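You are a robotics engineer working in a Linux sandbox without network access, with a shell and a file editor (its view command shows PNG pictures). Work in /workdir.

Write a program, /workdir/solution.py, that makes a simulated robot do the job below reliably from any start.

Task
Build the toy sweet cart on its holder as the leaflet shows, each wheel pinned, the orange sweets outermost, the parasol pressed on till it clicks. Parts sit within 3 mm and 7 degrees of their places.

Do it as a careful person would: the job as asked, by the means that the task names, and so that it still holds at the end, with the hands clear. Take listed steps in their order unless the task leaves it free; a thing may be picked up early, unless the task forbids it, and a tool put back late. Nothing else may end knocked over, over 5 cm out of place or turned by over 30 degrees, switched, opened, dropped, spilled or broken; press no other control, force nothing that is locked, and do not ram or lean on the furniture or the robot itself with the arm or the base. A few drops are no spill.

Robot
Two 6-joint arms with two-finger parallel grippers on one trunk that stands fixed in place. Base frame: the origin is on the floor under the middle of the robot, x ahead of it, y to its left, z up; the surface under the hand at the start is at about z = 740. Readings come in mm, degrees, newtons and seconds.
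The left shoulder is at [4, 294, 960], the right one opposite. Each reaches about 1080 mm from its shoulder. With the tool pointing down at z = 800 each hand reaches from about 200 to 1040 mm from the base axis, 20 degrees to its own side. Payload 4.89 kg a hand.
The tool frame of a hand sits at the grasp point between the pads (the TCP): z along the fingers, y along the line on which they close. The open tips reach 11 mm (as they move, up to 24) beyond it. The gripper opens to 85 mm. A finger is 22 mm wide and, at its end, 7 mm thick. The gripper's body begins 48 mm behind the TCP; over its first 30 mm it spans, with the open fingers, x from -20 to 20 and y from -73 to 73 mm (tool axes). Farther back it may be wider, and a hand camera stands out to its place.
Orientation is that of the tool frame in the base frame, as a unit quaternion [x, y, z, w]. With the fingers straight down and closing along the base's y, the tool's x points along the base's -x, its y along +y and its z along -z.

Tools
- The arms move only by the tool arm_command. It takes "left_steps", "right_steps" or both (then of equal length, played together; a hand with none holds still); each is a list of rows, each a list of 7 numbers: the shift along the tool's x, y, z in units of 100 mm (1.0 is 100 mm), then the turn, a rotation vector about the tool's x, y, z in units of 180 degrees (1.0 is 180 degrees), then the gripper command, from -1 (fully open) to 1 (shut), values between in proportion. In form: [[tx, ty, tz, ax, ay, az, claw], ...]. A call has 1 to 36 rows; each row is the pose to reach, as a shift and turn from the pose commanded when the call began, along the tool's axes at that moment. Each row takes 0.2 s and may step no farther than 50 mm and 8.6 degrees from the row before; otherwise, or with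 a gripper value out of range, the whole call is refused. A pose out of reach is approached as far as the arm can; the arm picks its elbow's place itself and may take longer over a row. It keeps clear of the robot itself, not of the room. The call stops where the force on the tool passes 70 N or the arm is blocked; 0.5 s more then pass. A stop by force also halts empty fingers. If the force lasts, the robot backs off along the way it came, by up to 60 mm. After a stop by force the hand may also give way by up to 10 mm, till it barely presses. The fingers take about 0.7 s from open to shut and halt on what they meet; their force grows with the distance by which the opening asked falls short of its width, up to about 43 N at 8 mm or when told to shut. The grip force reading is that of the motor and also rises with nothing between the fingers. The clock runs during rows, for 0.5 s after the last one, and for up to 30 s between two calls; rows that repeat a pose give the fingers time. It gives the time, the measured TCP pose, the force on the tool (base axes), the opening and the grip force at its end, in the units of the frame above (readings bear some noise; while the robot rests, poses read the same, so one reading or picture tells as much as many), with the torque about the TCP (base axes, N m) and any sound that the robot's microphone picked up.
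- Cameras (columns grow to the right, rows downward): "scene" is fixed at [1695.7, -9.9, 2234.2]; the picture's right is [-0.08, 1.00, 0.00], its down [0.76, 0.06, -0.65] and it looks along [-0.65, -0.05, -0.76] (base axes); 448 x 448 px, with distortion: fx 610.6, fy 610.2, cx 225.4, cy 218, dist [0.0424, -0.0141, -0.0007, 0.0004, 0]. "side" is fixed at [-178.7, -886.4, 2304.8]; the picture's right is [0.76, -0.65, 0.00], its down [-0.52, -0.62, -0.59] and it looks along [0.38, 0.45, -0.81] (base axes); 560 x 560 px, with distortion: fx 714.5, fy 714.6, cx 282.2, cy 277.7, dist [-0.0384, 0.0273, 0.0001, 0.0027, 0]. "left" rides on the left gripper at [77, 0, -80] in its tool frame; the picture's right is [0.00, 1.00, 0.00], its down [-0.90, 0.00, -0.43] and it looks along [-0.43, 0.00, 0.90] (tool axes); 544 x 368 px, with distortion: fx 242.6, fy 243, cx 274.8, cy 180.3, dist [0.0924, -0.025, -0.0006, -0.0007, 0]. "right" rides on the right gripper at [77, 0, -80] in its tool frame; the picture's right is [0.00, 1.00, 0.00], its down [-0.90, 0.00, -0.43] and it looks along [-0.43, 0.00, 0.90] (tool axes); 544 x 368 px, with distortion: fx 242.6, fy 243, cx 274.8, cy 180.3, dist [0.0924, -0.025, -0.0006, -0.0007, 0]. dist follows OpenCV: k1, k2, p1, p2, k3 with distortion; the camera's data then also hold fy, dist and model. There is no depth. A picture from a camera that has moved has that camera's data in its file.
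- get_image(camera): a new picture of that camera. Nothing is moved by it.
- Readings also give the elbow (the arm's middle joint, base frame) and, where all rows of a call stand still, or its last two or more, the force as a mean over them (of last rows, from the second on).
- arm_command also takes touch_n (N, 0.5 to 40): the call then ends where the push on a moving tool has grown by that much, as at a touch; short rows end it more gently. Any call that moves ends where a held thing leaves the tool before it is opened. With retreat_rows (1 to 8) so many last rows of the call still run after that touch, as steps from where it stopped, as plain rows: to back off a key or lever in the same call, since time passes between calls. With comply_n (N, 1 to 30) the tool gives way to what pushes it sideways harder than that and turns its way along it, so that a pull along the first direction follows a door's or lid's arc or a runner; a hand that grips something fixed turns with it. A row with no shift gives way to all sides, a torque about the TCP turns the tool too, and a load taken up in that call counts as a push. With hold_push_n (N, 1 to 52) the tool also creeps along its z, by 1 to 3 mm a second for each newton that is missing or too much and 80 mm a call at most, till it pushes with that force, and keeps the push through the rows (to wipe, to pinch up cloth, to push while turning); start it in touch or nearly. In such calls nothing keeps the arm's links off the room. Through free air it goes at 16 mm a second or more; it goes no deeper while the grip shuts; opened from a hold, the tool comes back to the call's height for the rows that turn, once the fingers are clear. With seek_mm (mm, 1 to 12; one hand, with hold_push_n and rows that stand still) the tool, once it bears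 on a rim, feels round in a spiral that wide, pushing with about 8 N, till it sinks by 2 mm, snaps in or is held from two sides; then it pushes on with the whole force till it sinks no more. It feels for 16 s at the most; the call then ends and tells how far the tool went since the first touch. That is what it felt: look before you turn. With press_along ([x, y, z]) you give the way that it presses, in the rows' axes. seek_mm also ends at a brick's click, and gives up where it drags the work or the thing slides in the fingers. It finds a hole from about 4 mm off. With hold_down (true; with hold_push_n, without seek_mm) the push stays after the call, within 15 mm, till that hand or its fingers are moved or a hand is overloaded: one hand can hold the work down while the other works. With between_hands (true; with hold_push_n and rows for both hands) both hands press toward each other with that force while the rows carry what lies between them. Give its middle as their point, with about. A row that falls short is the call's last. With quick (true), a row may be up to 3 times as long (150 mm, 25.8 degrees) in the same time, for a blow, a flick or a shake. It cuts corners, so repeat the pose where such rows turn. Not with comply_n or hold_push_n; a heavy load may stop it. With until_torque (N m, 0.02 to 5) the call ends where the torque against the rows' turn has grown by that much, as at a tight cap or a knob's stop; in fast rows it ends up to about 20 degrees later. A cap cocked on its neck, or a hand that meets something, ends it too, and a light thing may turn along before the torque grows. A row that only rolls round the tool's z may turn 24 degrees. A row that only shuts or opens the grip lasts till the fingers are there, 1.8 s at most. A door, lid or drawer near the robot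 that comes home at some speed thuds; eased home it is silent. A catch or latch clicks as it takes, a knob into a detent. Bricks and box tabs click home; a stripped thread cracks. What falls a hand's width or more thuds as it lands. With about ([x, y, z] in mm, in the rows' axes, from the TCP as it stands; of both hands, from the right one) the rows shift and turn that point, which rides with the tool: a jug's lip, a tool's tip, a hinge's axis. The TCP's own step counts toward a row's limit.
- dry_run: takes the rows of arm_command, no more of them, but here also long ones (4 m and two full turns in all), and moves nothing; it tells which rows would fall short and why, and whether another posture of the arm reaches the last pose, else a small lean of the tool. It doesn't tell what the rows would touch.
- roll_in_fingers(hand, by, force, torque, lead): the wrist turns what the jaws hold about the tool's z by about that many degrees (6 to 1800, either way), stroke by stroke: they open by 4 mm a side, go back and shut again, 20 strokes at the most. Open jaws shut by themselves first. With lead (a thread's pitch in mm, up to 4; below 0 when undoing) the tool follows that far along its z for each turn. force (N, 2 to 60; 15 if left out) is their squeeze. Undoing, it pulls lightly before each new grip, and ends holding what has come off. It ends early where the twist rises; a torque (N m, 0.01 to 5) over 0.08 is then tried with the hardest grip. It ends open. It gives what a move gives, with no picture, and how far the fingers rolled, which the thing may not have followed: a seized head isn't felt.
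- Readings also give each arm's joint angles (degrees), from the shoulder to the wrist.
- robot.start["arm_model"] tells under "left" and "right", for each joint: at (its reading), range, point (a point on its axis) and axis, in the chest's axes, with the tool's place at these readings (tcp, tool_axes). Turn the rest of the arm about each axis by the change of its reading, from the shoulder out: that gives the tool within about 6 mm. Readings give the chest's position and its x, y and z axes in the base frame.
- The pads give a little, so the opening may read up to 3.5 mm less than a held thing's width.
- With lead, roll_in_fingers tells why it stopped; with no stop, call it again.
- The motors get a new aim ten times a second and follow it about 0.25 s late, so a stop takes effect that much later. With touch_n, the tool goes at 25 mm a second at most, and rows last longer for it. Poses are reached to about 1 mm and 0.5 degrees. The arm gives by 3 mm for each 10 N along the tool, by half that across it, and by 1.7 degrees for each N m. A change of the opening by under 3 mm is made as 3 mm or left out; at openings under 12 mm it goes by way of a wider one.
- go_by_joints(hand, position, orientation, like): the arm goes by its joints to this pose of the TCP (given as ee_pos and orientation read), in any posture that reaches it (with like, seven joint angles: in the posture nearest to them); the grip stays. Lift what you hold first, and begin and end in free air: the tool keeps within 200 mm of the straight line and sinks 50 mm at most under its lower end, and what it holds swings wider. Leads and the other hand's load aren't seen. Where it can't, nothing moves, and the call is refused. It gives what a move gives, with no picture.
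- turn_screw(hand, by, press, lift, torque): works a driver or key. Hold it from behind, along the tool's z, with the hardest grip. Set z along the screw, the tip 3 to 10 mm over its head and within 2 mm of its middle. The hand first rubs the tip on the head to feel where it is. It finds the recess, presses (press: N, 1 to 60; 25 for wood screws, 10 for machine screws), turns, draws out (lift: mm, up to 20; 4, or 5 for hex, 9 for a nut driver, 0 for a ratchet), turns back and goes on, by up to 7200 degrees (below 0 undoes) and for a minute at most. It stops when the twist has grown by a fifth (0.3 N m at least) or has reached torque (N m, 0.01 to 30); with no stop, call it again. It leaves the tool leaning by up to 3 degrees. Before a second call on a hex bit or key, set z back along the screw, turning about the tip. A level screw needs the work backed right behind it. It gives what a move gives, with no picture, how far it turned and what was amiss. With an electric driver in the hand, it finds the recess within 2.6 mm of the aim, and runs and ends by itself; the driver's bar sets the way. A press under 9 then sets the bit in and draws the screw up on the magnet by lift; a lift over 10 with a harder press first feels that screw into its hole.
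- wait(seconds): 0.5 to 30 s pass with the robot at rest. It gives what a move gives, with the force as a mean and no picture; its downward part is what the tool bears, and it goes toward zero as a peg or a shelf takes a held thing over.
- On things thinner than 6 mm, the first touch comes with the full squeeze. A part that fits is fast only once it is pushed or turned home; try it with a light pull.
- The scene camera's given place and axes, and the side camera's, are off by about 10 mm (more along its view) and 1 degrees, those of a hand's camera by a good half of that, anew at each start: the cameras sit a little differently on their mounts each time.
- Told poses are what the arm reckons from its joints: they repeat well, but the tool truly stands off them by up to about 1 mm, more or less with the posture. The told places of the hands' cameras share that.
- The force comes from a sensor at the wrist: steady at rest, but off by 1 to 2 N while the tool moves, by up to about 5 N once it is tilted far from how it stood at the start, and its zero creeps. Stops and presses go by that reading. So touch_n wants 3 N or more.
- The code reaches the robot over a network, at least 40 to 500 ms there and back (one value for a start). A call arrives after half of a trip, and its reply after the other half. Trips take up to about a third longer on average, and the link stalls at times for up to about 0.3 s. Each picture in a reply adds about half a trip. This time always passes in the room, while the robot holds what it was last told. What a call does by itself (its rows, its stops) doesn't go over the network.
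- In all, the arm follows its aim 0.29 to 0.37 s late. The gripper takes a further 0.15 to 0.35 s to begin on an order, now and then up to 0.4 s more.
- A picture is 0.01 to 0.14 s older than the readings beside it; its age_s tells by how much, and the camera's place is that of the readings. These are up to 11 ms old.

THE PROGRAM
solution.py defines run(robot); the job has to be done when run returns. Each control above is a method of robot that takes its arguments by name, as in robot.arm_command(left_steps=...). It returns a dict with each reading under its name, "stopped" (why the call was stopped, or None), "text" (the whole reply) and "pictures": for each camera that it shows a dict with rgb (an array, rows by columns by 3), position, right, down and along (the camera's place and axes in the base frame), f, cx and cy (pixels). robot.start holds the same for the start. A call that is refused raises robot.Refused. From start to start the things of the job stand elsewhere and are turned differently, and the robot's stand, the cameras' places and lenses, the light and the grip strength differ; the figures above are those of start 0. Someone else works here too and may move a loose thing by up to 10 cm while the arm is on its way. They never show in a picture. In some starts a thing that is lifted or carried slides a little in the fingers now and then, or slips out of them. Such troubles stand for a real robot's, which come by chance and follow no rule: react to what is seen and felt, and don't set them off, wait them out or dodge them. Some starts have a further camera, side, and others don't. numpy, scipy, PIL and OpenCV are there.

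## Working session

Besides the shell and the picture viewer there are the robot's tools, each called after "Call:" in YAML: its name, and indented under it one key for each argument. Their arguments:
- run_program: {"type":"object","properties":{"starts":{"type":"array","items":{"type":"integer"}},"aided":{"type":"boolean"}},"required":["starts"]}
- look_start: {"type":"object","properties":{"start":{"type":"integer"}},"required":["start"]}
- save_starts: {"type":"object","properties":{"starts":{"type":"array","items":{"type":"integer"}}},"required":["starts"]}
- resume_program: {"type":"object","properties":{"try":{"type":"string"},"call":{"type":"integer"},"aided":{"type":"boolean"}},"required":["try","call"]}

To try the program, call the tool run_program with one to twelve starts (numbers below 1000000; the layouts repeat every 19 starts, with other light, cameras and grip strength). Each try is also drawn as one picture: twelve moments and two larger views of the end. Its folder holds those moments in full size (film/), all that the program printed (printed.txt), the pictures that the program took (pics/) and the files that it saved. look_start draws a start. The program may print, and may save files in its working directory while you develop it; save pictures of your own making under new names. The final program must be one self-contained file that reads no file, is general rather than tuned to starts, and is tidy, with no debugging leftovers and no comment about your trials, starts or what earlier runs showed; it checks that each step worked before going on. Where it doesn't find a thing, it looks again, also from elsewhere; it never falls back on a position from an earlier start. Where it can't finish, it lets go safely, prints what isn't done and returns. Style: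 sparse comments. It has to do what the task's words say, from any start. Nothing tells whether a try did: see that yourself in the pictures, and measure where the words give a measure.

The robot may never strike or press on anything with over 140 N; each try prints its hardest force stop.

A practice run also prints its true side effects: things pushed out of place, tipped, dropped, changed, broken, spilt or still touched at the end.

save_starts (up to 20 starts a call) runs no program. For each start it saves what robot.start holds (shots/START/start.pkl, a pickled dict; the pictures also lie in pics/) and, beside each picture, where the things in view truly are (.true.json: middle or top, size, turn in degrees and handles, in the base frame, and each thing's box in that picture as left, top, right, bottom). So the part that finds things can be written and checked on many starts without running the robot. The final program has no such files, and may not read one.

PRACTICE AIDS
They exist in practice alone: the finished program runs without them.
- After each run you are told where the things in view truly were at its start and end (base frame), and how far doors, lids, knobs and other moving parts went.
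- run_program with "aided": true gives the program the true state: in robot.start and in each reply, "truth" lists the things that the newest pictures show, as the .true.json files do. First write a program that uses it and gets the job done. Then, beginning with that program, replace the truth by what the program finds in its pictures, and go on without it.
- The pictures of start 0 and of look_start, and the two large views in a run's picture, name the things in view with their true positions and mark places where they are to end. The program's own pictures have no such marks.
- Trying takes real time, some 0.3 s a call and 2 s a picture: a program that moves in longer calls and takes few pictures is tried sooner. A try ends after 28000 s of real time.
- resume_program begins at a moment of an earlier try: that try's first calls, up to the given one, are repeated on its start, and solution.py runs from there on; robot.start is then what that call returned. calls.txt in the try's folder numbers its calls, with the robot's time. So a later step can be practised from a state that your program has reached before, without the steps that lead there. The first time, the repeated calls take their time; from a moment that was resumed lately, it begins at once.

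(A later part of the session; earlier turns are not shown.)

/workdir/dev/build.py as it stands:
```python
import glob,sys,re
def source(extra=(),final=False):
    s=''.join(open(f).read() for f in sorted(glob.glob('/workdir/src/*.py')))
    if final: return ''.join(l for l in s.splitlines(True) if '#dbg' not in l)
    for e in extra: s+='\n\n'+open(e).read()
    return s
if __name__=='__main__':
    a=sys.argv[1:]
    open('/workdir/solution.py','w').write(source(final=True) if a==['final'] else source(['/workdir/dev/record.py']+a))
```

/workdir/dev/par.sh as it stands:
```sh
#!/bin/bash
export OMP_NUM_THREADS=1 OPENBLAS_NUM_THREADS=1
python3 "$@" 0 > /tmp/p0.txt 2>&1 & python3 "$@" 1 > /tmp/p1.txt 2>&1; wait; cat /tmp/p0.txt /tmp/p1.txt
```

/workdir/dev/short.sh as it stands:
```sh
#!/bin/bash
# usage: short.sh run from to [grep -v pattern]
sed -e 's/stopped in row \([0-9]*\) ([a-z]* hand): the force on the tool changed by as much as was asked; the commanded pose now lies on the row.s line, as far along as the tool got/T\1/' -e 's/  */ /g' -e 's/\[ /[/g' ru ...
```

```bash
cd /workdir; python3 dev/build.py; timeout 570 dev/par.sh dev/t_plan.py "range(10)"
```

```text
0 ^wsL:12/0 ^shL:6/19 ^shR:13/55 whR:25/11 whL:25/12 whL:15/19 whR:22/11 piR:7/37 piR:8/44 piR:8/37 ~piL:8/0 piL:7/51 shR:21/0 shR:21/0 orR:16/19 orR:17/19 wsL:16/0 wsL:8/55 loL:21/0 loL:7/20 poR:32/0 paR:32/0 68
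2 whL:10/12 whR:18/12 whR:25/11 whL:25/12 piR:8/51 piR:5/52 piL:2/44 ~piR:7/35 piL:7/52 shL:21/0 shL:21/0 orR:8/19 orR:12/20 wsR:16/0 wsL:9/39 loL:8/0 loL:21/0 poR:32/0 paR:32/0 22
4 ^loL:14/0 whR:26/11 whL:7/19 whR:26/12 whL:10/44 piR:6/37 piL:4/44 piR:3/37 ~piR:8/64 piR:7/51 shL:20/0 shL:21/0 orR:17/19 orL:8/19 wsR:17/0 wsR:17/19 loL:21/0 loL:21/19 poR:32/0 paR:32/0 52
6 ^orR:16/0 ^shL:9/0 ^piL:7/43 whL:18/11 whR:17/12 whL:25/12 whR:9/19 piR:7/45 piR:7/51 piR:7/52 ~piL:6/52 piL:7/45 shL:16/0 shL:21/0 orR:16/19 orL:16/19 wsR:17/0 wsR:17/19 loL:10/0 loL:18/20 poR:32/0 paR:32/0 76
8 ^orL:17/0 ^wsL:5/50 whR:26/12 whL:21/11 whL:11/12 whR:6/19 piR:5/37 piR:7/37 ~piR:8/0 piL:7/51 ~piR:8/0 piL:7/51 shL:16/0 shL:21/0 orL:16/19 orR:13/19 wsR:16/19 wsR:7/40 loL:21/0 loR:9/19 poR:32/0 paR:32/14 36
1 ^orL:12/19 ^piR:5/55 whR:25/11 whL:25/11 whR:25/12 whR:18/12 piR:7/51 ~piR:5/25 piR:6/52 ~piL:7/2 piL:7/52 ~piR:7/50 piL:7/52 shL:21/0 shL:14/0 orR:16/19 orL:16/19 wsR:16/0 wsR:16/0 loL:21/0 loR:9/0 poR:32/19 paR:32/0 65
3 ^whR:9/24 ^piR:7/40 whL:15/11 whR:12/11 whR:26/11 whL:7/12 piL:8/51 piR:5/51 piR:4/37 ~piL:11/0 piL:7/51 shL:21/0 shL:21/0 orR:16/19 wsR:17/0 wsR:16/19 orL:5/19 loL:21/0 loL:6/0 poR:32/0 paR:32/15 40
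5 ^loL:11/20 ^whL:9/46 whR:10/12 whL:26/11 whL:25/11 whR:25/11 piL:8/52 piR:5/37 ~piR:8/0 piR:7/52 ~piR:8/0 piL:7/52 shL:21/0 shR:9/0 wsR:16/0 orL:8/40 wsR:5/20 orR:2/40 loL:21/0 loL:6/0 poR:32/0 paR:32/0 31
7 ^whR:21/0 whL:26/11 whR:13/12 whR:8/11 whL:26/11 piL:8/51 piR:4/52 ~loL:12/54 ~piL:9/52 piL:7/52 ~piR:7/0 piR:7/52 shL:21/0 shL:21/19 orR:15/19 orR:16/19 wsR:16/0 wsL:9/19 loL:21/0 loL:21/0 poR:32/0 paR:32/0 43
9 ^piR:6/50 whL:25/11 whL:11/12 whL:26/11 whR:15/11 piL:7/44 piR:4/37 ~piR:8/0 piR:7/52 ~piR:8/0 piL:4/52 shL:17/20 shR:11/20 orR:17/19 orR:17/19 wsR:9/19 wsR:15/19 loL:21/0 loL:22/0 poR:32/0 paR:32/14 23
```

```bash
cd /workdir; timeout 570 dev/par.sh dev/t_plan.py "range(10,19)"
```

```text
10 ^whL:6/35 ^piR:3/58 whL:25/11 whR:26/11 whR:7/12 whL:8/28 piR:7/52 piR:8/51 ~piR:9/52 piL:7/52 ~piR:8/0 piL:7/52 shL:21/0 shL:21/0 orL:16/20 wsR:10/0 orL:12/54 ~wsR:7/55 wsR:16/19 loL:8/0 loL:21/0 poR:32/0 paR:32/15 49
12 ^wsR:11/0 ^orL:13/39 whR:26/12 whR:22/11 whR:26/11 whL:6/11 piL:6/51 piR:7/44 ~piR:2/13 piR:7/52 ~piR:8/0 piL:6/52 shL:9/0 shL:20/20 orL:8/19 orL:8/19 wsR:16/0 wsL:11/0 loL:8/0 loL:8/0 poR:32/0 paR:32/14 31
14 ^wsR:16/19 ^loL:6/40 ^loL:21/19 RAKE[ 52. -74.   0.] ^piR:8/35 whR:26/12 whL:26/11 whL:25/12 whR:15/19 piL:7/51 piR:8/37 ~piR:6/51 piR:7/45 ~piL:7/44 piL:7/51 shL:21/0 shL:7/0 orL:13/19 orR:17/20 wsR:17/0 wsR:16/0 loL:21/0 loL:5/19 poR:32/0 paR:32/0 85
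16 ^wsL:15/19 ^shL:12/54 ^whR:7/24 whR:10/12 whR:26/11 whL:15/12 whL:5/11 piL:8/44 piL:8/37 ~piR:8/0 piR:7/52 ~piR:8/25 piL:7/45 shL:19/0 shL:21/0 orR:17/19 orR:17/19 wsR:13/0 wsL:14/19 loL:9/0 loL:21/0 poR:32/0 paR:32/0 41
18 ^orR:14/54 ^piL:8/60 ^piL:4/57 whL:7/11 whR:25/11 whL:25/12 whR:26/12 piL:7/52 piL:6/51 piR:7/51 piR:6/45 shL:15/0 shL:20/0 orL:16/20 orR:16/19 wsR:9/0 wsR:7/0 loL:21/0 loL:8/0 poR:32/0 paR:32/0 53
11 ^shR:10/0 whL:26/11 whL:10/11 whR:22/12 whR:26/11 piL:8/51 piL:7/51 piL:7/44 ~piL:8/0 piR:7/52 shL:21/0 shR:21/0 orR:17/19 orR:17/20 wsR:17/0 wsR:5/55 loL:21/0 loL:11/19 poR:32/0 paR:32/0 19
13 ^loR:20/0 whR:25/12 whL:25/12 whL:15/19 whR:13/12 piL:8/52 ~piR:7/51 piL:7/45 ~piL:7/45 piR:7/45 ~piR:8/0 piR:7/52 shL:12/0 shL:10/0 orR:8/19 orR:16/20 wsR:16/0 wsR:11/0 loL:8/0 loR:21/0 poR:32/0 paR:32/0 38
15 whR:22/11 whR:25/11 whL:15/11 whL:26/11 piR:8/52 ~piR:7/47 piR:7/51 ~piR:8/0 piL:7/52 ~piL:8/0 piL:7/51 shL:14/0 ~shR:6/14 shR:21/19 orR:12/20 wsL:16/0 wsL:17/0 orL:7/35 loL:8/0 loL:8/0 poR:32/0 paR:32/0 28
17 whR:11/12 whL:9/11 whR:26/11 whL:26/12 piR:4/52 ~piL:5/45 piR:7/45 ~piL:10/0 piR:7/51 ~piR:8/0 piR:7/52 shR:20/0 shL:20/0 orR:16/20 orR:10/20 wsR:11/0 wsR:17/19 loL:12/0 loL:7/0 poR:32/0 paR:32/0 28
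```

Call:
run_program:
  starts: [44,46,38,39,40,41,42,43]

```text
start 44: the program ran to its end; ended at 1250 s after 584 calls; force stops 0; side effects: none; picture: runs/013_start44/film.png
truly, at the start (base frame, mm): cart wheel middle [419.0, -90.0, 768.0], turned 81.0 degrees; brass linchpin middle [629.0, 53.0, 746.0], turned 50.0 degrees; cart wheel middle [481.0, 395.0, 768.0], turned -164.0 degrees; brass linchpin middle [486.0, -54.0, 746.0], turned 159.0 degrees; cart wheel middle [498.0, -397.0, 768.0], turned 45.0 degrees; brass linchpin middle [582.0, -373.0, 746.0], turned -67.0 degrees; cart wheel middle [407.0, -367.0, 768.0], turned 101.0 degrees; brass linchpin middle [667.0, -145.0, 746.0], turned 39.0 degrees; long cart board middle [715.0, 160.0, 756.0], turned 35.0 degrees; long cart board middle [388.0, 239.0, 756.0], turned 94.0 degrees; short cart board middle [539.0, 107.0, 756.0], turned -153.0 degrees; short cart board middle [760.0, 52.0, 756.0], turned -164.0 degrees; orange plaster sweet middle [425.0, -142.0, 761.0], turned -96.0 degrees; white plaster sweet middle [734.0, -194.0, 761.0], turned 102.0 degrees; white plaster sweet middle [625.0, -235.0, 761.0], turned 176.0 degrees; orange plaster sweet middle [608.0, -149.0, 761.0], turned 103.0 degrees
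truly, at the end (base frame, mm): cart wheel middle [517.0, -88.0, 794.0], turned 90.0 degrees; brass linchpin middle [633.0, 64.0, 803.0], turned -105.0 degrees; cart wheel middle [518.0, 46.0, 794.0], turned -90.0 degrees; brass linchpin middle [517.0, 65.0, 803.0], turned 61.0 degrees; cart wheel middle [633.0, -88.0, 794.0], turned -90.0 degrees; brass linchpin middle [518.0, -106.0, 803.0], turned -179.0 degrees; cart wheel middle [633.0, 46.0, 794.0], turned -90.0 degrees; brass linchpin middle [633.0, -106.0, 803.0], turned -175.0 degrees; long cart board middle [576.0, 16.0, 828.0], turned 180.0 degrees; long cart board middle [576.0, -58.0, 828.0], turned 0.0 degrees; short cart board middle [483.0, -21.0, 828.0], turned -89.0 degrees; short cart board middle [668.0, -21.0, 828.0], turned 91.0 degrees; orange plaster sweet middle [512.0, -21.0, 833.0], turned -54.0 degrees; white plaster sweet middle [605.0, -21.0, 833.0], turned 148.0 degrees; white plaster sweet middle [545.0, -20.0, 833.0], turned 123.0 degrees; orange plaster sweet middle [639.0, -21.0, 833.0], turned -140.0 degrees
98 The pin: it slipped out.
real 1631 cpu 156

start 46: the program ran to its end; ended at 1045 s after 574 calls; force stops 0; side effects: none; picture: runs/013_start46/film.png
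truly, at the start (base frame, mm): cart wheel middle [497.0, 234.0, 768.0], turned -108.0 degrees; brass linchpin middle [634.0, -6.0, 746.0], turned -166.0 degrees; cart wheel middle [504.0, 319.0, 768.0], turned -153.0 degrees; brass linchpin middle [597.0, 38.0, 746.0], turned -77.0 degrees; cart wheel middle [796.0, -54.0, 768.0], turned -176.0 degrees; brass linchpin middle [664.0, -354.0, 746.0], turned -35.0 degrees; cart wheel middle [485.0, 96.0, 768.0], turned -79.0 degrees; brass linchpin middle [561.0, -4.0, 746.0], turned 133.0 degrees; long cart board middle [540.0, 115.0, 756.0], turned -94.0 degrees; long cart board middle [735.0, 545.0, 756.0], turned -2.0 degrees; short cart board middle [876.0, 167.0, 756.0], turned -45.0 degrees; short cart board middle [833.0, 450.0, 756.0], turned 64.0 degrees; orange plaster sweet middle [635.0, 265.0, 761.0], turned 53.0 degrees; white plaster sweet middle [810.0, 73.0, 761.0], turned 116.0 degrees; white plaster sweet middle [772.0, 156.0, 761.0], turned 21.0 degrees; orange plaster sweet middle [741.0, -25.0, 761.0], turned 179.0 degrees
truly, at the end (base frame, mm): cart wheel middle [618.0, 197.0, 794.0], turned 90.0 degrees; brass linchpin middle [734.0, 216.0, 803.0], turned -4.0 degrees; cart wheel middle [734.0, 196.0, 794.0], turned -90.0 degrees; brass linchpin middle [618.0, 45.0, 803.0], turned 169.0 degrees; cart wheel middle [734.0, 64.0, 794.0], turned -90.0 degrees; brass linchpin middle [734.0, 45.0, 803.0], turned 171.0 degrees; cart wheel middle [618.0, 64.0, 794.0], turned 90.0 degrees; brass linchpin middle [618.0, 215.0, 803.0], turned -9.0 degrees; long cart board middle [676.0, 94.0, 828.0], turned 180.0 degrees; long cart board middle [676.0, 167.0, 828.0], turned 0.0 degrees; short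 cart board middle [768.0, 130.0, 828.0], turned -91.0 degrees; short cart board middle [584.0, 131.0, 828.0], turned -90.0 degrees; orange plaster sweet middle [740.0, 131.0, 833.0], turned 115.0 degrees; white plaster sweet middle [647.0, 130.0, 833.0], turned 2.0 degrees; white plaster sweet middle [706.0, 130.0, 833.0], turned 175.0 degrees; orange plaster sweet middle [612.0, 131.0, 833.0], turned -127.0 degrees
55 The orange sweet: no free way.
189 The pin: a move was refused: row 5 steps farther than a row can; nothing moved.
real 1392 cpu 86

start 38: the program ran to its end; ended at 2279 s after 1257 calls; force stops 0; side effects: none; picture: runs/013_start38/film.png
truly, at the start (base frame, mm): cart wheel middle [452.0, 360.0, 768.0], turned 121.0 degrees; brass linchpin middle [767.0, 228.0, 746.0], turned 65.0 degrees; cart wheel middle [368.0, 234.0, 768.0], turned 7.0 degrees; brass linchpin middle [518.0, 24.0, 746.0], turned 143.0 degrees; cart wheel middle [719.0, -514.0, 768.0], turned 9.0 degrees; brass linchpin middle [476.0, -131.0, 746.0], turned -30.0 degrees; cart wheel middle [415.0, -452.0, 768.0], turned 146.0 degrees; brass linchpin middle [729.0, -166.0, 746.0], turned 59.0 degrees; long cart board middle [752.0, 97.0, 756.0], turned -106.0 degrees; long cart board middle [538.0, 137.0, 756.0], turned -77.0 degrees; short cart board middle [583.0, 33.0, 756.0], turned 171.0 degrees; short cart board middle [658.0, -94.0, 756.0], turned 170.0 degrees; orange plaster sweet middle [548.0, -200.0, 761.0], turned -9.0 degrees; white plaster sweet middle [485.0, -46.0, 761.0], turned -168.0 degrees; white plaster sweet middle [650.0, 54.0, 761.0], turned 141.0 degrees; orange plaster sweet middle [603.0, -354.0, 761.0], turned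 5.0 degrees
truly, at the end (base frame, mm): cart wheel middle [517.0, -4.0, 794.0], turned -90.0 degrees; brass linchpin middle [633.0, 14.0, 803.0], turned -14.0 degrees; cart wheel middle [633.0, -4.0, 794.0], turned 90.0 degrees; brass linchpin middle [517.0, -156.0, 803.0], turned -47.0 degrees; cart wheel middle [633.0, -137.0, 794.0], turned -90.0 degrees; brass linchpin middle [517.0, 15.0, 803.0], turned -1.0 degrees; cart wheel middle [517.0, -137.0, 794.0], turned -90.0 degrees; brass linchpin middle [633.0, -157.0, 803.0], turned 179.0 degrees; long cart board middle [574.0, -34.0, 828.0], turned 0.0 degrees; long cart board middle [574.0, -108.0, 828.0], turned 180.0 degrees; short cart board middle [667.0, -71.0, 828.0], turned 90.0 degrees; short cart board middle [483.0, -71.0, 828.0], turned 90.0 degrees; orange plaster sweet middle [511.0, -71.0, 833.0], turned -97.0 degrees; white plaster sweet middle [544.0, -71.0, 833.0], turned -163.0 degrees; white plaster sweet middle [605.0, -71.0, 833.0], turned 17.0 degrees; orange plaster sweet middle [638.0, -70.0, 833.0], turned -83.0 degrees
269 The pin isn't in its seat.
450 The pin: the hand was stopped.
557 The pin: the hand was stopped.
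659 The pin: it isn't in the fingers.
real 2779 cpu 197

start 39: the program ran to its end; ended at 1168 s after 553 calls; force stops 0; side effects: none; picture: runs/013_start39/film.png
truly, at the start (base frame, mm): cart wheel middle [608.0, 503.0, 768.0], turned 98.0 degrees; brass linchpin middle [680.0, 30.0, 746.0], turned -162.0 degrees; cart wheel middle [394.0, 298.0, 768.0], turned -166.0 degrees; brass linchpin middle [492.0, 56.0, 746.0], turned 153.0 degrees; cart wheel middle [382.0, -67.0, 768.0], turned -170.0 degrees; brass linchpin middle [553.0, -26.0, 746.0], turned -178.0 degrees; cart wheel middle [735.0, -254.0, 768.0], turned -164.0 degrees; brass linchpin middle [441.0, 49.0, 746.0], turned 34.0 degrees; long cart board middle [418.0, 145.0, 756.0], turned 123.0 degrees; long cart board middle [743.0, 286.0, 756.0], turned -88.0 degrees; short cart board middle [772.0, 407.0, 756.0], turned 119.0 degrees; short cart board middle [550.0, 233.0, 756.0], turned 34.0 degrees; orange plaster sweet middle [622.0, 180.0, 761.0], turned -16.0 degrees; white plaster sweet middle [499.0, -57.0, 761.0], turned -174.0 degrees; white plaster sweet middle [586.0, -88.0, 761.0], turned -102.0 degrees; orange plaster sweet middle [718.0, -79.0, 761.0], turned -15.0 degrees
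truly, at the end (base frame, mm): cart wheel middle [634.0, 146.0, 794.0], turned -90.0 degrees; brass linchpin middle [635.0, 166.0, 803.0], turned -3.0 degrees; cart wheel middle [518.0, 147.0, 794.0], turned -90.0 degrees; brass linchpin middle [518.0, -5.0, 803.0], turned 170.0 degrees; cart wheel middle [518.0, 14.0, 794.0], turned 90.0 degrees; brass linchpin middle [518.0, 166.0, 803.0], turned 11.0 degrees; cart wheel middle [634.0, 13.0, 794.0], turned -91.0 degrees; brass linchpin middle [634.0, -5.0, 803.0], turned -168.0 degrees; long cart board middle [576.0, 44.0, 828.0], turned 0.0 degrees; long cart board middle [577.0, 117.0, 828.0], turned 0.0 degrees; short cart board middle [668.0, 80.0, 828.0], turned 90.0 degrees; short cart board middle [484.0, 80.0, 828.0], turned 89.0 degrees; orange plaster sweet middle [512.0, 81.0, 833.0], turned -13.0 degrees; white plaster sweet middle [546.0, 81.0, 833.0], turned 81.0 degrees; white plaster sweet middle [606.0, 81.0, 833.0], turned 54.0 degrees; orange plaster sweet middle [640.0, 80.0, 833.0], turned -156.0 degrees
real 1539 cpu 120

start 40: the program ran to its end; ended at 973 s after 471 calls; force stops 0; side effects: none; picture: runs/013_start40/film.png
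truly, at the start (base frame, mm): cart wheel middle [461.0, 112.0, 768.0], turned -154.0 degrees; brass linchpin middle [521.0, 104.0, 746.0], turned 2.0 degrees; cart wheel middle [436.0, 368.0, 768.0], turned -13.0 degrees; brass linchpin middle [431.0, 281.0, 746.0], turned 136.0 degrees; cart wheel middle [452.0, -34.0, 768.0], turned 52.0 degrees; brass linchpin middle [519.0, -46.0, 746.0], turned -108.0 degrees; cart wheel middle [605.0, -256.0, 768.0], turned -45.0 degrees; brass linchpin middle [789.0, -160.0, 746.0], turned 23.0 degrees; long cart board middle [719.0, 319.0, 765.0], turned -89.0 degrees; long cart board middle [513.0, 517.0, 756.0], turned 125.0 degrees; short cart board middle [837.0, 246.0, 756.0], turned 109.0 degrees; short cart board middle [823.0, 306.0, 756.0], turned 6.0 degrees; orange plaster sweet middle [812.0, -3.0, 761.0], turned -61.0 degrees; white plaster sweet middle [743.0, 132.0, 761.0], turned -118.0 degrees; white plaster sweet middle [637.0, -59.0, 761.0], turned -59.0 degrees; orange plaster sweet middle [441.0, -148.0, 761.0], turned -36.0 degrees
truly, at the end (base frame, mm): cart wheel middle [566.0, 146.0, 794.0], turned -90.0 degrees; brass linchpin middle [683.0, 165.0, 803.0], turned -31.0 degrees; cart wheel middle [682.0, 146.0, 794.0], turned 90.0 degrees; brass linchpin middle [566.0, 165.0, 803.0], turned 9.0 degrees; cart wheel middle [566.0, 12.0, 794.0], turned 90.0 degrees; brass linchpin middle [567.0, -7.0, 803.0], turned 171.0 degrees; cart wheel middle [682.0, 13.0, 794.0], turned -90.0 degrees; brass linchpin middle [683.0, -6.0, 803.0], turned -154.0 degrees; long cart board middle [624.0, 116.0, 828.0], turned -180.0 degrees; long cart board middle [624.0, 42.0, 828.0], turned 0.0 degrees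; short cart board middle [716.0, 80.0, 828.0], turned 90.0 degrees; short cart board middle [532.0, 80.0, 828.0], turned 90.0 degrees; orange plaster sweet middle [688.0, 79.0, 833.0], turned -44.0 degrees; white plaster sweet middle [594.0, 79.0, 833.0], turned -167.0 degrees; white plaster sweet middle [654.0, 79.0, 833.0], turned 62.0 degrees; orange plaster sweet middle [560.0, 78.0, 833.0], turned 132.0 degrees
165 The pin: it isn't in the fingers.
real 1242 cpu 55

start 41: the program ran to its end; ended at 992 s after 526 calls; force stops 0; side effects: none; picture: runs/013_start41/film.png
truly, at the start (base frame, mm): cart wheel middle [528.0, 251.0, 768.0], turned 35.0 degrees; brass linchpin middle [586.0, 237.0, 746.0], turned -109.0 degrees; cart wheel middle [664.0, 222.0, 768.0], turned 161.0 degrees; brass linchpin middle [649.0, 470.0, 746.0], turned -144.0 degrees; cart wheel middle [565.0, -20.0, 768.0], turned 13.0 degrees; brass linchpin middle [754.0, 171.0, 746.0], turned 80.0 degrees; cart wheel middle [572.0, 174.0, 768.0], turned -176.0 degrees; brass linchpin middle [763.0, -94.0, 746.0], turned -121.0 degrees; long cart board middle [816.0, 150.0, 756.0], turned -98.0 degrees; long cart board middle [900.0, 333.0, 756.0], turned 97.0 degrees; short cart board middle [536.0, 320.0, 756.0], turned 38.0 degrees; short cart board middle [753.0, 480.0, 756.0], turned 71.0 degrees; orange plaster sweet middle [728.0, -304.0, 761.0], turned -127.0 degrees; white plaster sweet middle [614.0, -350.0, 761.0], turned 124.0 degrees; white plaster sweet middle [549.0, 52.0, 761.0], turned 92.0 degrees; orange plaster sweet middle [920.0, 90.0, 761.0], turned 121.0 degrees
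truly, at the end (base frame, mm): cart wheel middle [784.0, 146.0, 794.0], turned 90.0 degrees; brass linchpin middle [784.0, 165.0, 803.0], turned -8.0 degrees; cart wheel middle [783.0, 14.0, 794.0], turned -90.0 degrees; brass linchpin middle [668.0, 165.0, 803.0], turned -1.0 degrees; cart wheel middle [668.0, 14.0, 794.0], turned 90.0 degrees; brass linchpin middle [667.0, -5.0, 803.0], turned -121.0 degrees; cart wheel middle [668.0, 146.0, 794.0], turned 89.0 degrees; brass linchpin middle [783.0, -6.0, 803.0], turned 179.0 degrees; long cart board middle [725.0, 43.0, 828.0], turned 0.0 degrees; long cart board middle [726.0, 117.0, 828.0], turned 180.0 degrees; short cart board middle [634.0, 81.0, 828.0], turned 90.0 degrees; short cart board middle [817.0, 80.0, 828.0], turned 90.0 degrees; orange plaster sweet middle [661.0, 81.0, 833.0], turned -81.0 degrees; white plaster sweet middle [756.0, 81.0, 833.0], turned -165.0 degrees; white plaster sweet middle [696.0, 80.0, 833.0], turned 22.0 degrees; orange plaster sweet middle [789.0, 80.0, 833.0], turned -144.0 degrees
255 The pin: it isn't in the fingers.
real 1270 cpu 80

start 42: the program ran to its end; ended at 1061 s after 551 calls; force stops 0; side effects: none; picture: runs/013_start42/film.png
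truly, at the start (base frame, mm): cart wheel middle [551.0, 171.0, 751.0], turned 102.0 degrees; brass linchpin middle [568.0, 288.0, 746.0], turned -179.0 degrees; cart wheel middle [474.0, -9.0, 768.0], turned 48.0 degrees; brass linchpin middle [574.0, -154.0, 746.0], turned -102.0 degrees; cart wheel middle [433.0, -307.0, 768.0], turned -169.0 degrees; brass linchpin middle [586.0, -408.0, 746.0], turned 8.0 degrees; cart wheel middle [645.0, -253.0, 768.0], turned 52.0 degrees; brass linchpin middle [476.0, -205.0, 746.0], turned 95.0 degrees; long cart board middle [628.0, 37.0, 756.0], turned -49.0 degrees; long cart board middle [677.0, 370.0, 756.0], turned 31.0 degrees; short cart board middle [854.0, 177.0, 756.0], turned -27.0 degrees; short cart board middle [809.0, 40.0, 756.0], turned 177.0 degrees; orange plaster sweet middle [766.0, -244.0, 761.0], turned 24.0 degrees; white plaster sweet middle [699.0, -322.0, 761.0], turned 144.0 degrees; white plaster sweet middle [805.0, -62.0, 761.0], turned 24.0 degrees; orange plaster sweet middle [495.0, -101.0, 761.0], turned 89.0 degrees
truly, at the end (base frame, mm): cart wheel middle [684.0, -4.0, 794.0], turned 90.0 degrees; brass linchpin middle [568.0, 15.0, 803.0], turned 8.0 degrees; cart wheel middle [567.0, -4.0, 794.0], turned -90.0 degrees; brass linchpin middle [684.0, 15.0, 803.0], turned 10.0 degrees; cart wheel middle [568.0, -137.0, 794.0], turned 90.0 degrees; brass linchpin middle [568.0, -156.0, 803.0], turned -179.0 degrees; cart wheel middle [683.0, -137.0, 794.0], turned 90.0 degrees; brass linchpin middle [683.0, -156.0, 803.0], turned -179.0 degrees; long cart board middle [623.0, -108.0, 831.0], turned 0.0 degrees; long cart board middle [626.0, -34.0, 828.0], turned 0.0 degrees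; short cart board middle [534.0, -70.0, 828.0], turned 90.0 degrees; short cart board middle [718.0, -71.0, 828.0], turned -90.0 degrees; orange plaster sweet middle [690.0, -70.0, 833.0], turned -52.0 degrees; white plaster sweet middle [596.0, -70.0, 833.0], turned -88.0 degrees; white plaster sweet middle [656.0, -70.0, 833.0], turned -100.0 degrees; orange plaster sweet middle [562.0, -71.0, 833.0], turned 72.0 degrees
242 The pin: it isn't in the fingers.
500 The parasol: it slipped out.
515 The parasol: it slipped out.
real 1429 cpu 92

start 43: the program ran to its end; ended at 1068 s after 514 calls; force stops 0; side effects: none; picture: runs/013_start43/film.png
truly, at the start (base frame, mm): cart wheel middle [499.0, 72.0, 768.0], turned -17.0 degrees; brass linchpin middle [772.0, -94.0, 746.0], turned 75.0 degrees; cart wheel middle [378.0, -121.0, 768.0], turned 30.0 degrees; brass linchpin middle [428.0, 355.0, 746.0], turned -170.0 degrees; cart wheel middle [570.0, -239.0, 768.0], turned -15.0 degrees; brass linchpin middle [502.0, -199.0, 746.0], turned 148.0 degrees; cart wheel middle [396.0, -430.0, 768.0], turned 39.0 degrees; brass linchpin middle [613.0, -287.0, 746.0], turned 173.0 degrees; long cart board middle [629.0, 25.0, 756.0], turned 22.0 degrees; long cart board middle [537.0, 214.0, 756.0], turned -75.0 degrees; short cart board middle [402.0, -4.0, 756.0], turned -162.0 degrees; short cart board middle [717.0, -142.0, 756.0], turned -147.0 degrees; orange plaster sweet middle [466.0, -100.0, 761.0], turned 16.0 degrees; white plaster sweet middle [589.0, -171.0, 761.0], turned -113.0 degrees; white plaster sweet middle [739.0, -213.0, 761.0], turned 78.0 degrees; orange plaster sweet middle [700.0, -76.0, 761.0], turned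 159.0 degrees
truly, at the end (base frame, mm): cart wheel middle [632.0, -3.0, 794.0], turned -90.0 degrees; brass linchpin middle [518.0, -156.0, 803.0], turned 174.0 degrees; cart wheel middle [516.0, -4.0, 794.0], turned -90.0 degrees; brass linchpin middle [517.0, 15.0, 803.0], turned 0.0 degrees; cart wheel middle [517.0, -136.0, 794.0], turned 90.0 degrees; brass linchpin middle [633.0, 16.0, 803.0], turned 6.0 degrees; cart wheel middle [633.0, -136.0, 794.0], turned -90.0 degrees; brass linchpin middle [634.0, -156.0, 803.0], turned -180.0 degrees; long cart board middle [575.0, -33.0, 828.0], turned -180.0 degrees; long cart board middle [574.0, -107.0, 828.0], turned 0.0 degrees; short cart board middle [483.0, -70.0, 828.0], turned 90.0 degrees; short cart board middle [667.0, -70.0, 828.0], turned -90.0 degrees; orange plaster sweet middle [511.0, -71.0, 833.0], turned -177.0 degrees; white plaster sweet middle [545.0, -70.0, 833.0], turned -6.0 degrees; white plaster sweet middle [605.0, -71.0, 833.0], turned 5.0 degrees; orange plaster sweet middle [639.0, -70.0, 833.0], turned -9.0 degrees
178 The pin: the robot is in its own way.
real 1325 cpu 64
```

```bash
cd /workdir; dev/short.sh 013_start42 425 600 "chassis"
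```

```text
426 poke [0. 0. -0.] 0.35 [0. -0.2 0.8] [-0.05 -0.05 -0.39 -0.32 0.01 -0.11]
429 seated white sweet [0.57 0.08 -0.11 -0.08 0.93 0.01] 0.83 54
429 MOVE long board left seat [53. 441. 16.] [0. 37. 72.] 0 0
435 take [0.05 0.16 0.17 -0.24 -0.14 -0.07] 0.63 174
437 grip 8.8 19.3 [0. -0.41 -0.57 -0.12 0.03 0.21] [-0.3 -0.1 0.1]
441 load [0.18 0.23 -0.03 -0.11 -0.02 0.22] 0.82 131 [0.76 0.76 0.56 0.85 0.8 0.71 0.65 0.69 0.66 0.56 0.55]
443 load [0.17 0.25 -0.03 0. 0.07 0.12] 0.81 131 [0.76 0.75 0.69 0.8 0.73 0.71 0.66 0.68 0.66 0.57 0.52]
443 line [2.16 0.34 -0.15 0.54 -0.12 0.44]
445 poke [0. 0. -0.] -0.76 [-0.5 0.3 1.3] [0.13 0.16 0.76 0.13 -0.2 0.04]
448 seated long board [0.1 -0.88 0.3 -1.38 0.24 0.04] 0.78 124
448 MOVE long board left seat [-180. 459. 16.] [0. -37. 72.] 20 20
453 take [0.01 -0.22 -0.05 -0.17 -0.01 -0.24] 0.62 163
455 grip 9.1 19.0 [-0.71 0.05 -0.04 0.05 0.03 0.29] [0.6 0.6 0. ]
460 load [0.23 -0. -0.03 -0.1 0.45 0.14] 0.86 106 [0.81 0.74 0.7 0.83 0.85 0.84 0.78 0.77 0.72 0.7 0.67]
462 load [0.22 -0.11 -0.02 0.07 0.44 0.24] 0.84 108 [0.81 0.74 0.72 0.85 0.85 0.82 0.76 0.72 0.69 0.67 0.68]
462 line [-0.52 -0.01 -0.7 0.09 0.4 0.32]
464 poke [-0. 0. 0.] 3.51 [0.9 1. 0.2] [1.76 -0.67 -3.1 -0.02 -0.18 -0.03]
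466 poke [-1. 0. 0.] 3.41 [-0.1 -0.1 1.1] [-0.54 0.32 -3.81 0.09 -0.06 -0.02]
467 push 8 3.41 [-0.5 -0.3 1.4] [-0.54 0.32 -3.81 0.09 0.07 -0.02]
468 push 12 3.31 [1.5 0. 0.3] [1.41 0.52 -3.02 -0.02 0.18 -0.04]
469 push 12 3.41 [0. -0.7 1.3] [0.03 0.02 -3.61 0.09 0.18 -0.02]
472 seated long board [-1.07 -0.08 -0.24 1.55 0.15 0.22] 0.74 112
472 MOVE pole right seat [-79. -432. 68.] [0. 0. 72.] 0 0
479 take [0.49 -0.57 0.04 -0.02 0.11 0. ] 0.47 30
481 grip 12.0 17.0 [0.6 0.45 1. 0. -0.18 0.28] [-0.2 0.5 1.7]
485 load [-0.33 -0.28 0.02 -0.26 -1.02 0.23] 0.66 45 [0.53 0.49 0.46 0.43 0.43 0.37 0.36 0.52 0.48 0.43 0.45]
487 load [-0.44 -0.33 0.02 -0.27 -0.94 0.2 ] 0.71 44 [0.61 0.46 0.46 0.44 0.43 0.39 0.34 0.52 0.48 0.44 0.44]
487 line [0.98 -0.34 -0.74 -0.05 -0.24 -0. ]
489 poke [0. 0. -0.] -0.78 [0. 0.5 0.9] [-1.08 -0.26 0.76 0.06 0.15 0.06]
492 seated pole [-0.07 0.32 -0.15 -0.04 0.71 0. ] 0.63 28
492 MOVE parasol right seat [88. -403. 22.] [0. 0. 177.] 0 0
497 take [-0.36 0.35 0.42 0.06 0.04 0. ] 0.71 111
499 grip 15.6 16.8 [-0.15 0.2 0.08 0.12 0.09 0.12] [-0.4 0.8 1.1]
500 PRINT The parasol: it slipped out.
507 found parasol [715.64 -473.97 761.85] 1.0590558359838755
507 MOVE parasol right seat [91. -404. 22.] [0. 0. 177.] 0 0
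512 take [-0.23 0.35 0.39 -0.08 -0.07 -0. ] 0.66 111
514 grip 15.6 18.1 [0.27 -0.21 -0.42 -0.02 0.04 -0.03] [-0.7 0.6 1.5]
515 PRINT The parasol: it slipped out.
523 found parasol [715.78 -473.58 761.68] 1.050840000295843
523 MOVE parasol right seat [91. -404. 22.] [0. 0. 177.] 15 15
528 take [-0.13 0.38 0.24 -0.09 -0.07 -0. ] 0.7 100
530 grip 15.6 16.8 [-0.25 -0.2 -0.31 -0.11 0.06 0.04] [0. -0.3 1.4]
534 load [0.04 -0.08 -0.06 -0.07 -0.32 0.15] 0.63 104 [0.4 0.27 0.22 0.21 0.16 0.13 0.12 0.17 0.17 0.11 0.07]
536 load [0.06 0. -0.06 -0.01 -0.35 0.08] 0.63 103 [0.44 0.28 0.23 0.19 0.15 0.13 0.12 0.18 0.18 0.1 0.07]
536 line [0.63 0. -0.01 0.12 -0.07 0. ]
538 poke [0. -0. 0.] 1.39 [0. 0. 1.2] [0.55 -0.31 -1.29 -0.32 -0.01 -0.17]
539 press True [0.5 0.6 3.3] [-0.98 0.74 5.75 -0. 0.32 -0.03]
542 seated parasol [0.25 0.73 0.47 -0.19 -0.49 -0. ] 0.6 100
550 seated wheel [0. 0. 0. 0. 0. 0.] 0.0 0
550 seated wheel [-0.27 -0.3 -0.33 -0.28 0.25 -0. ] 0.31 11
550 seated wheel [-0.22 -0.27 0.17 0.25 0.39 0. ] 0.66 100
550 seated wheel [-0.15 0.45 0.21 0.6 0.19 0.01] 0.82 105
550 seated wheel [0.07 0.01 0.62 -0.49 -0.68 0. ] 0.55 48
550 seated wheel [0.11 0.34 -0.25 -0.34 0.69 -0. ] 0.81 116
550 seated pin [0. 0. 0. 0. 0. 0.] 0.0 0
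550 seated pin [0. 0. 0. 0. 0. 0.] 0.0 0
550 seated pin [-0.51 0.37 0.46 -0.58 0.13 0. ] 0.52 44
550 seated pin [-0.35 0.05 -0. 0.21 -0.6 -0. ] 0.75 30
550 seated pin [-0.39 0.02 -0.45 -0.01 -0.58 0. ] 0.61 20
550 seated pin [-0.32 -1.08 0.18 0.24 -0.54 -0. ] 0.5 23
550 seated short board [-0.62 -0.26 0.01 0.6 0.1 -0.07] 0.64 45
550 seated short board [-0.55 -0.37 0.43 1.14 -1.04 0.05] 0.5 66
550 seated white sweet [0. 0. 0. 0. 0. 0.] 0.0 0
550 seated white sweet [0.46 -0.09 0.94 0.95 1.09 0.02] 0.77 49
550 seated white sweet [0. 0. 0. 0. 0. 0.] 0.0 0
550 seated white sweet [0.17 -0.26 1.25 1.05 0.25 0. ] 0.71 44
550 seated orange sweet [0. 0. 0. 0. 0. 0.] 0.0 0
550 seated orange sweet [-0.46 0.24 1.23 -1.04 -0.27 -0. ] 0.72 58
550 seated orange sweet [0.55 -0.03 0.11 0.24 0.81 -0. ] 0.73 50
550 seated long board [-0.56 -0.27 0.03 1.01 -1.86 -0.07] 0.45 13
550 seated long board [-0.61 -0.88 0.37 2.19 -0.23 -0.2 ] 0.47 67
550 seated long board [0.6 -0.49 0.13 0.77 0.6 -0.03] 0.52 48
550 seated pole [0. 0. 0. 0. 0. 0.] 0.0 0
550 seated pole [-0.03 -0.02 0. -0.05 0.74 -0. ] 0.62 32
550 seated parasol [0.49 0.74 0.59 -0.19 -0.6 0.01] 0.69 125
```

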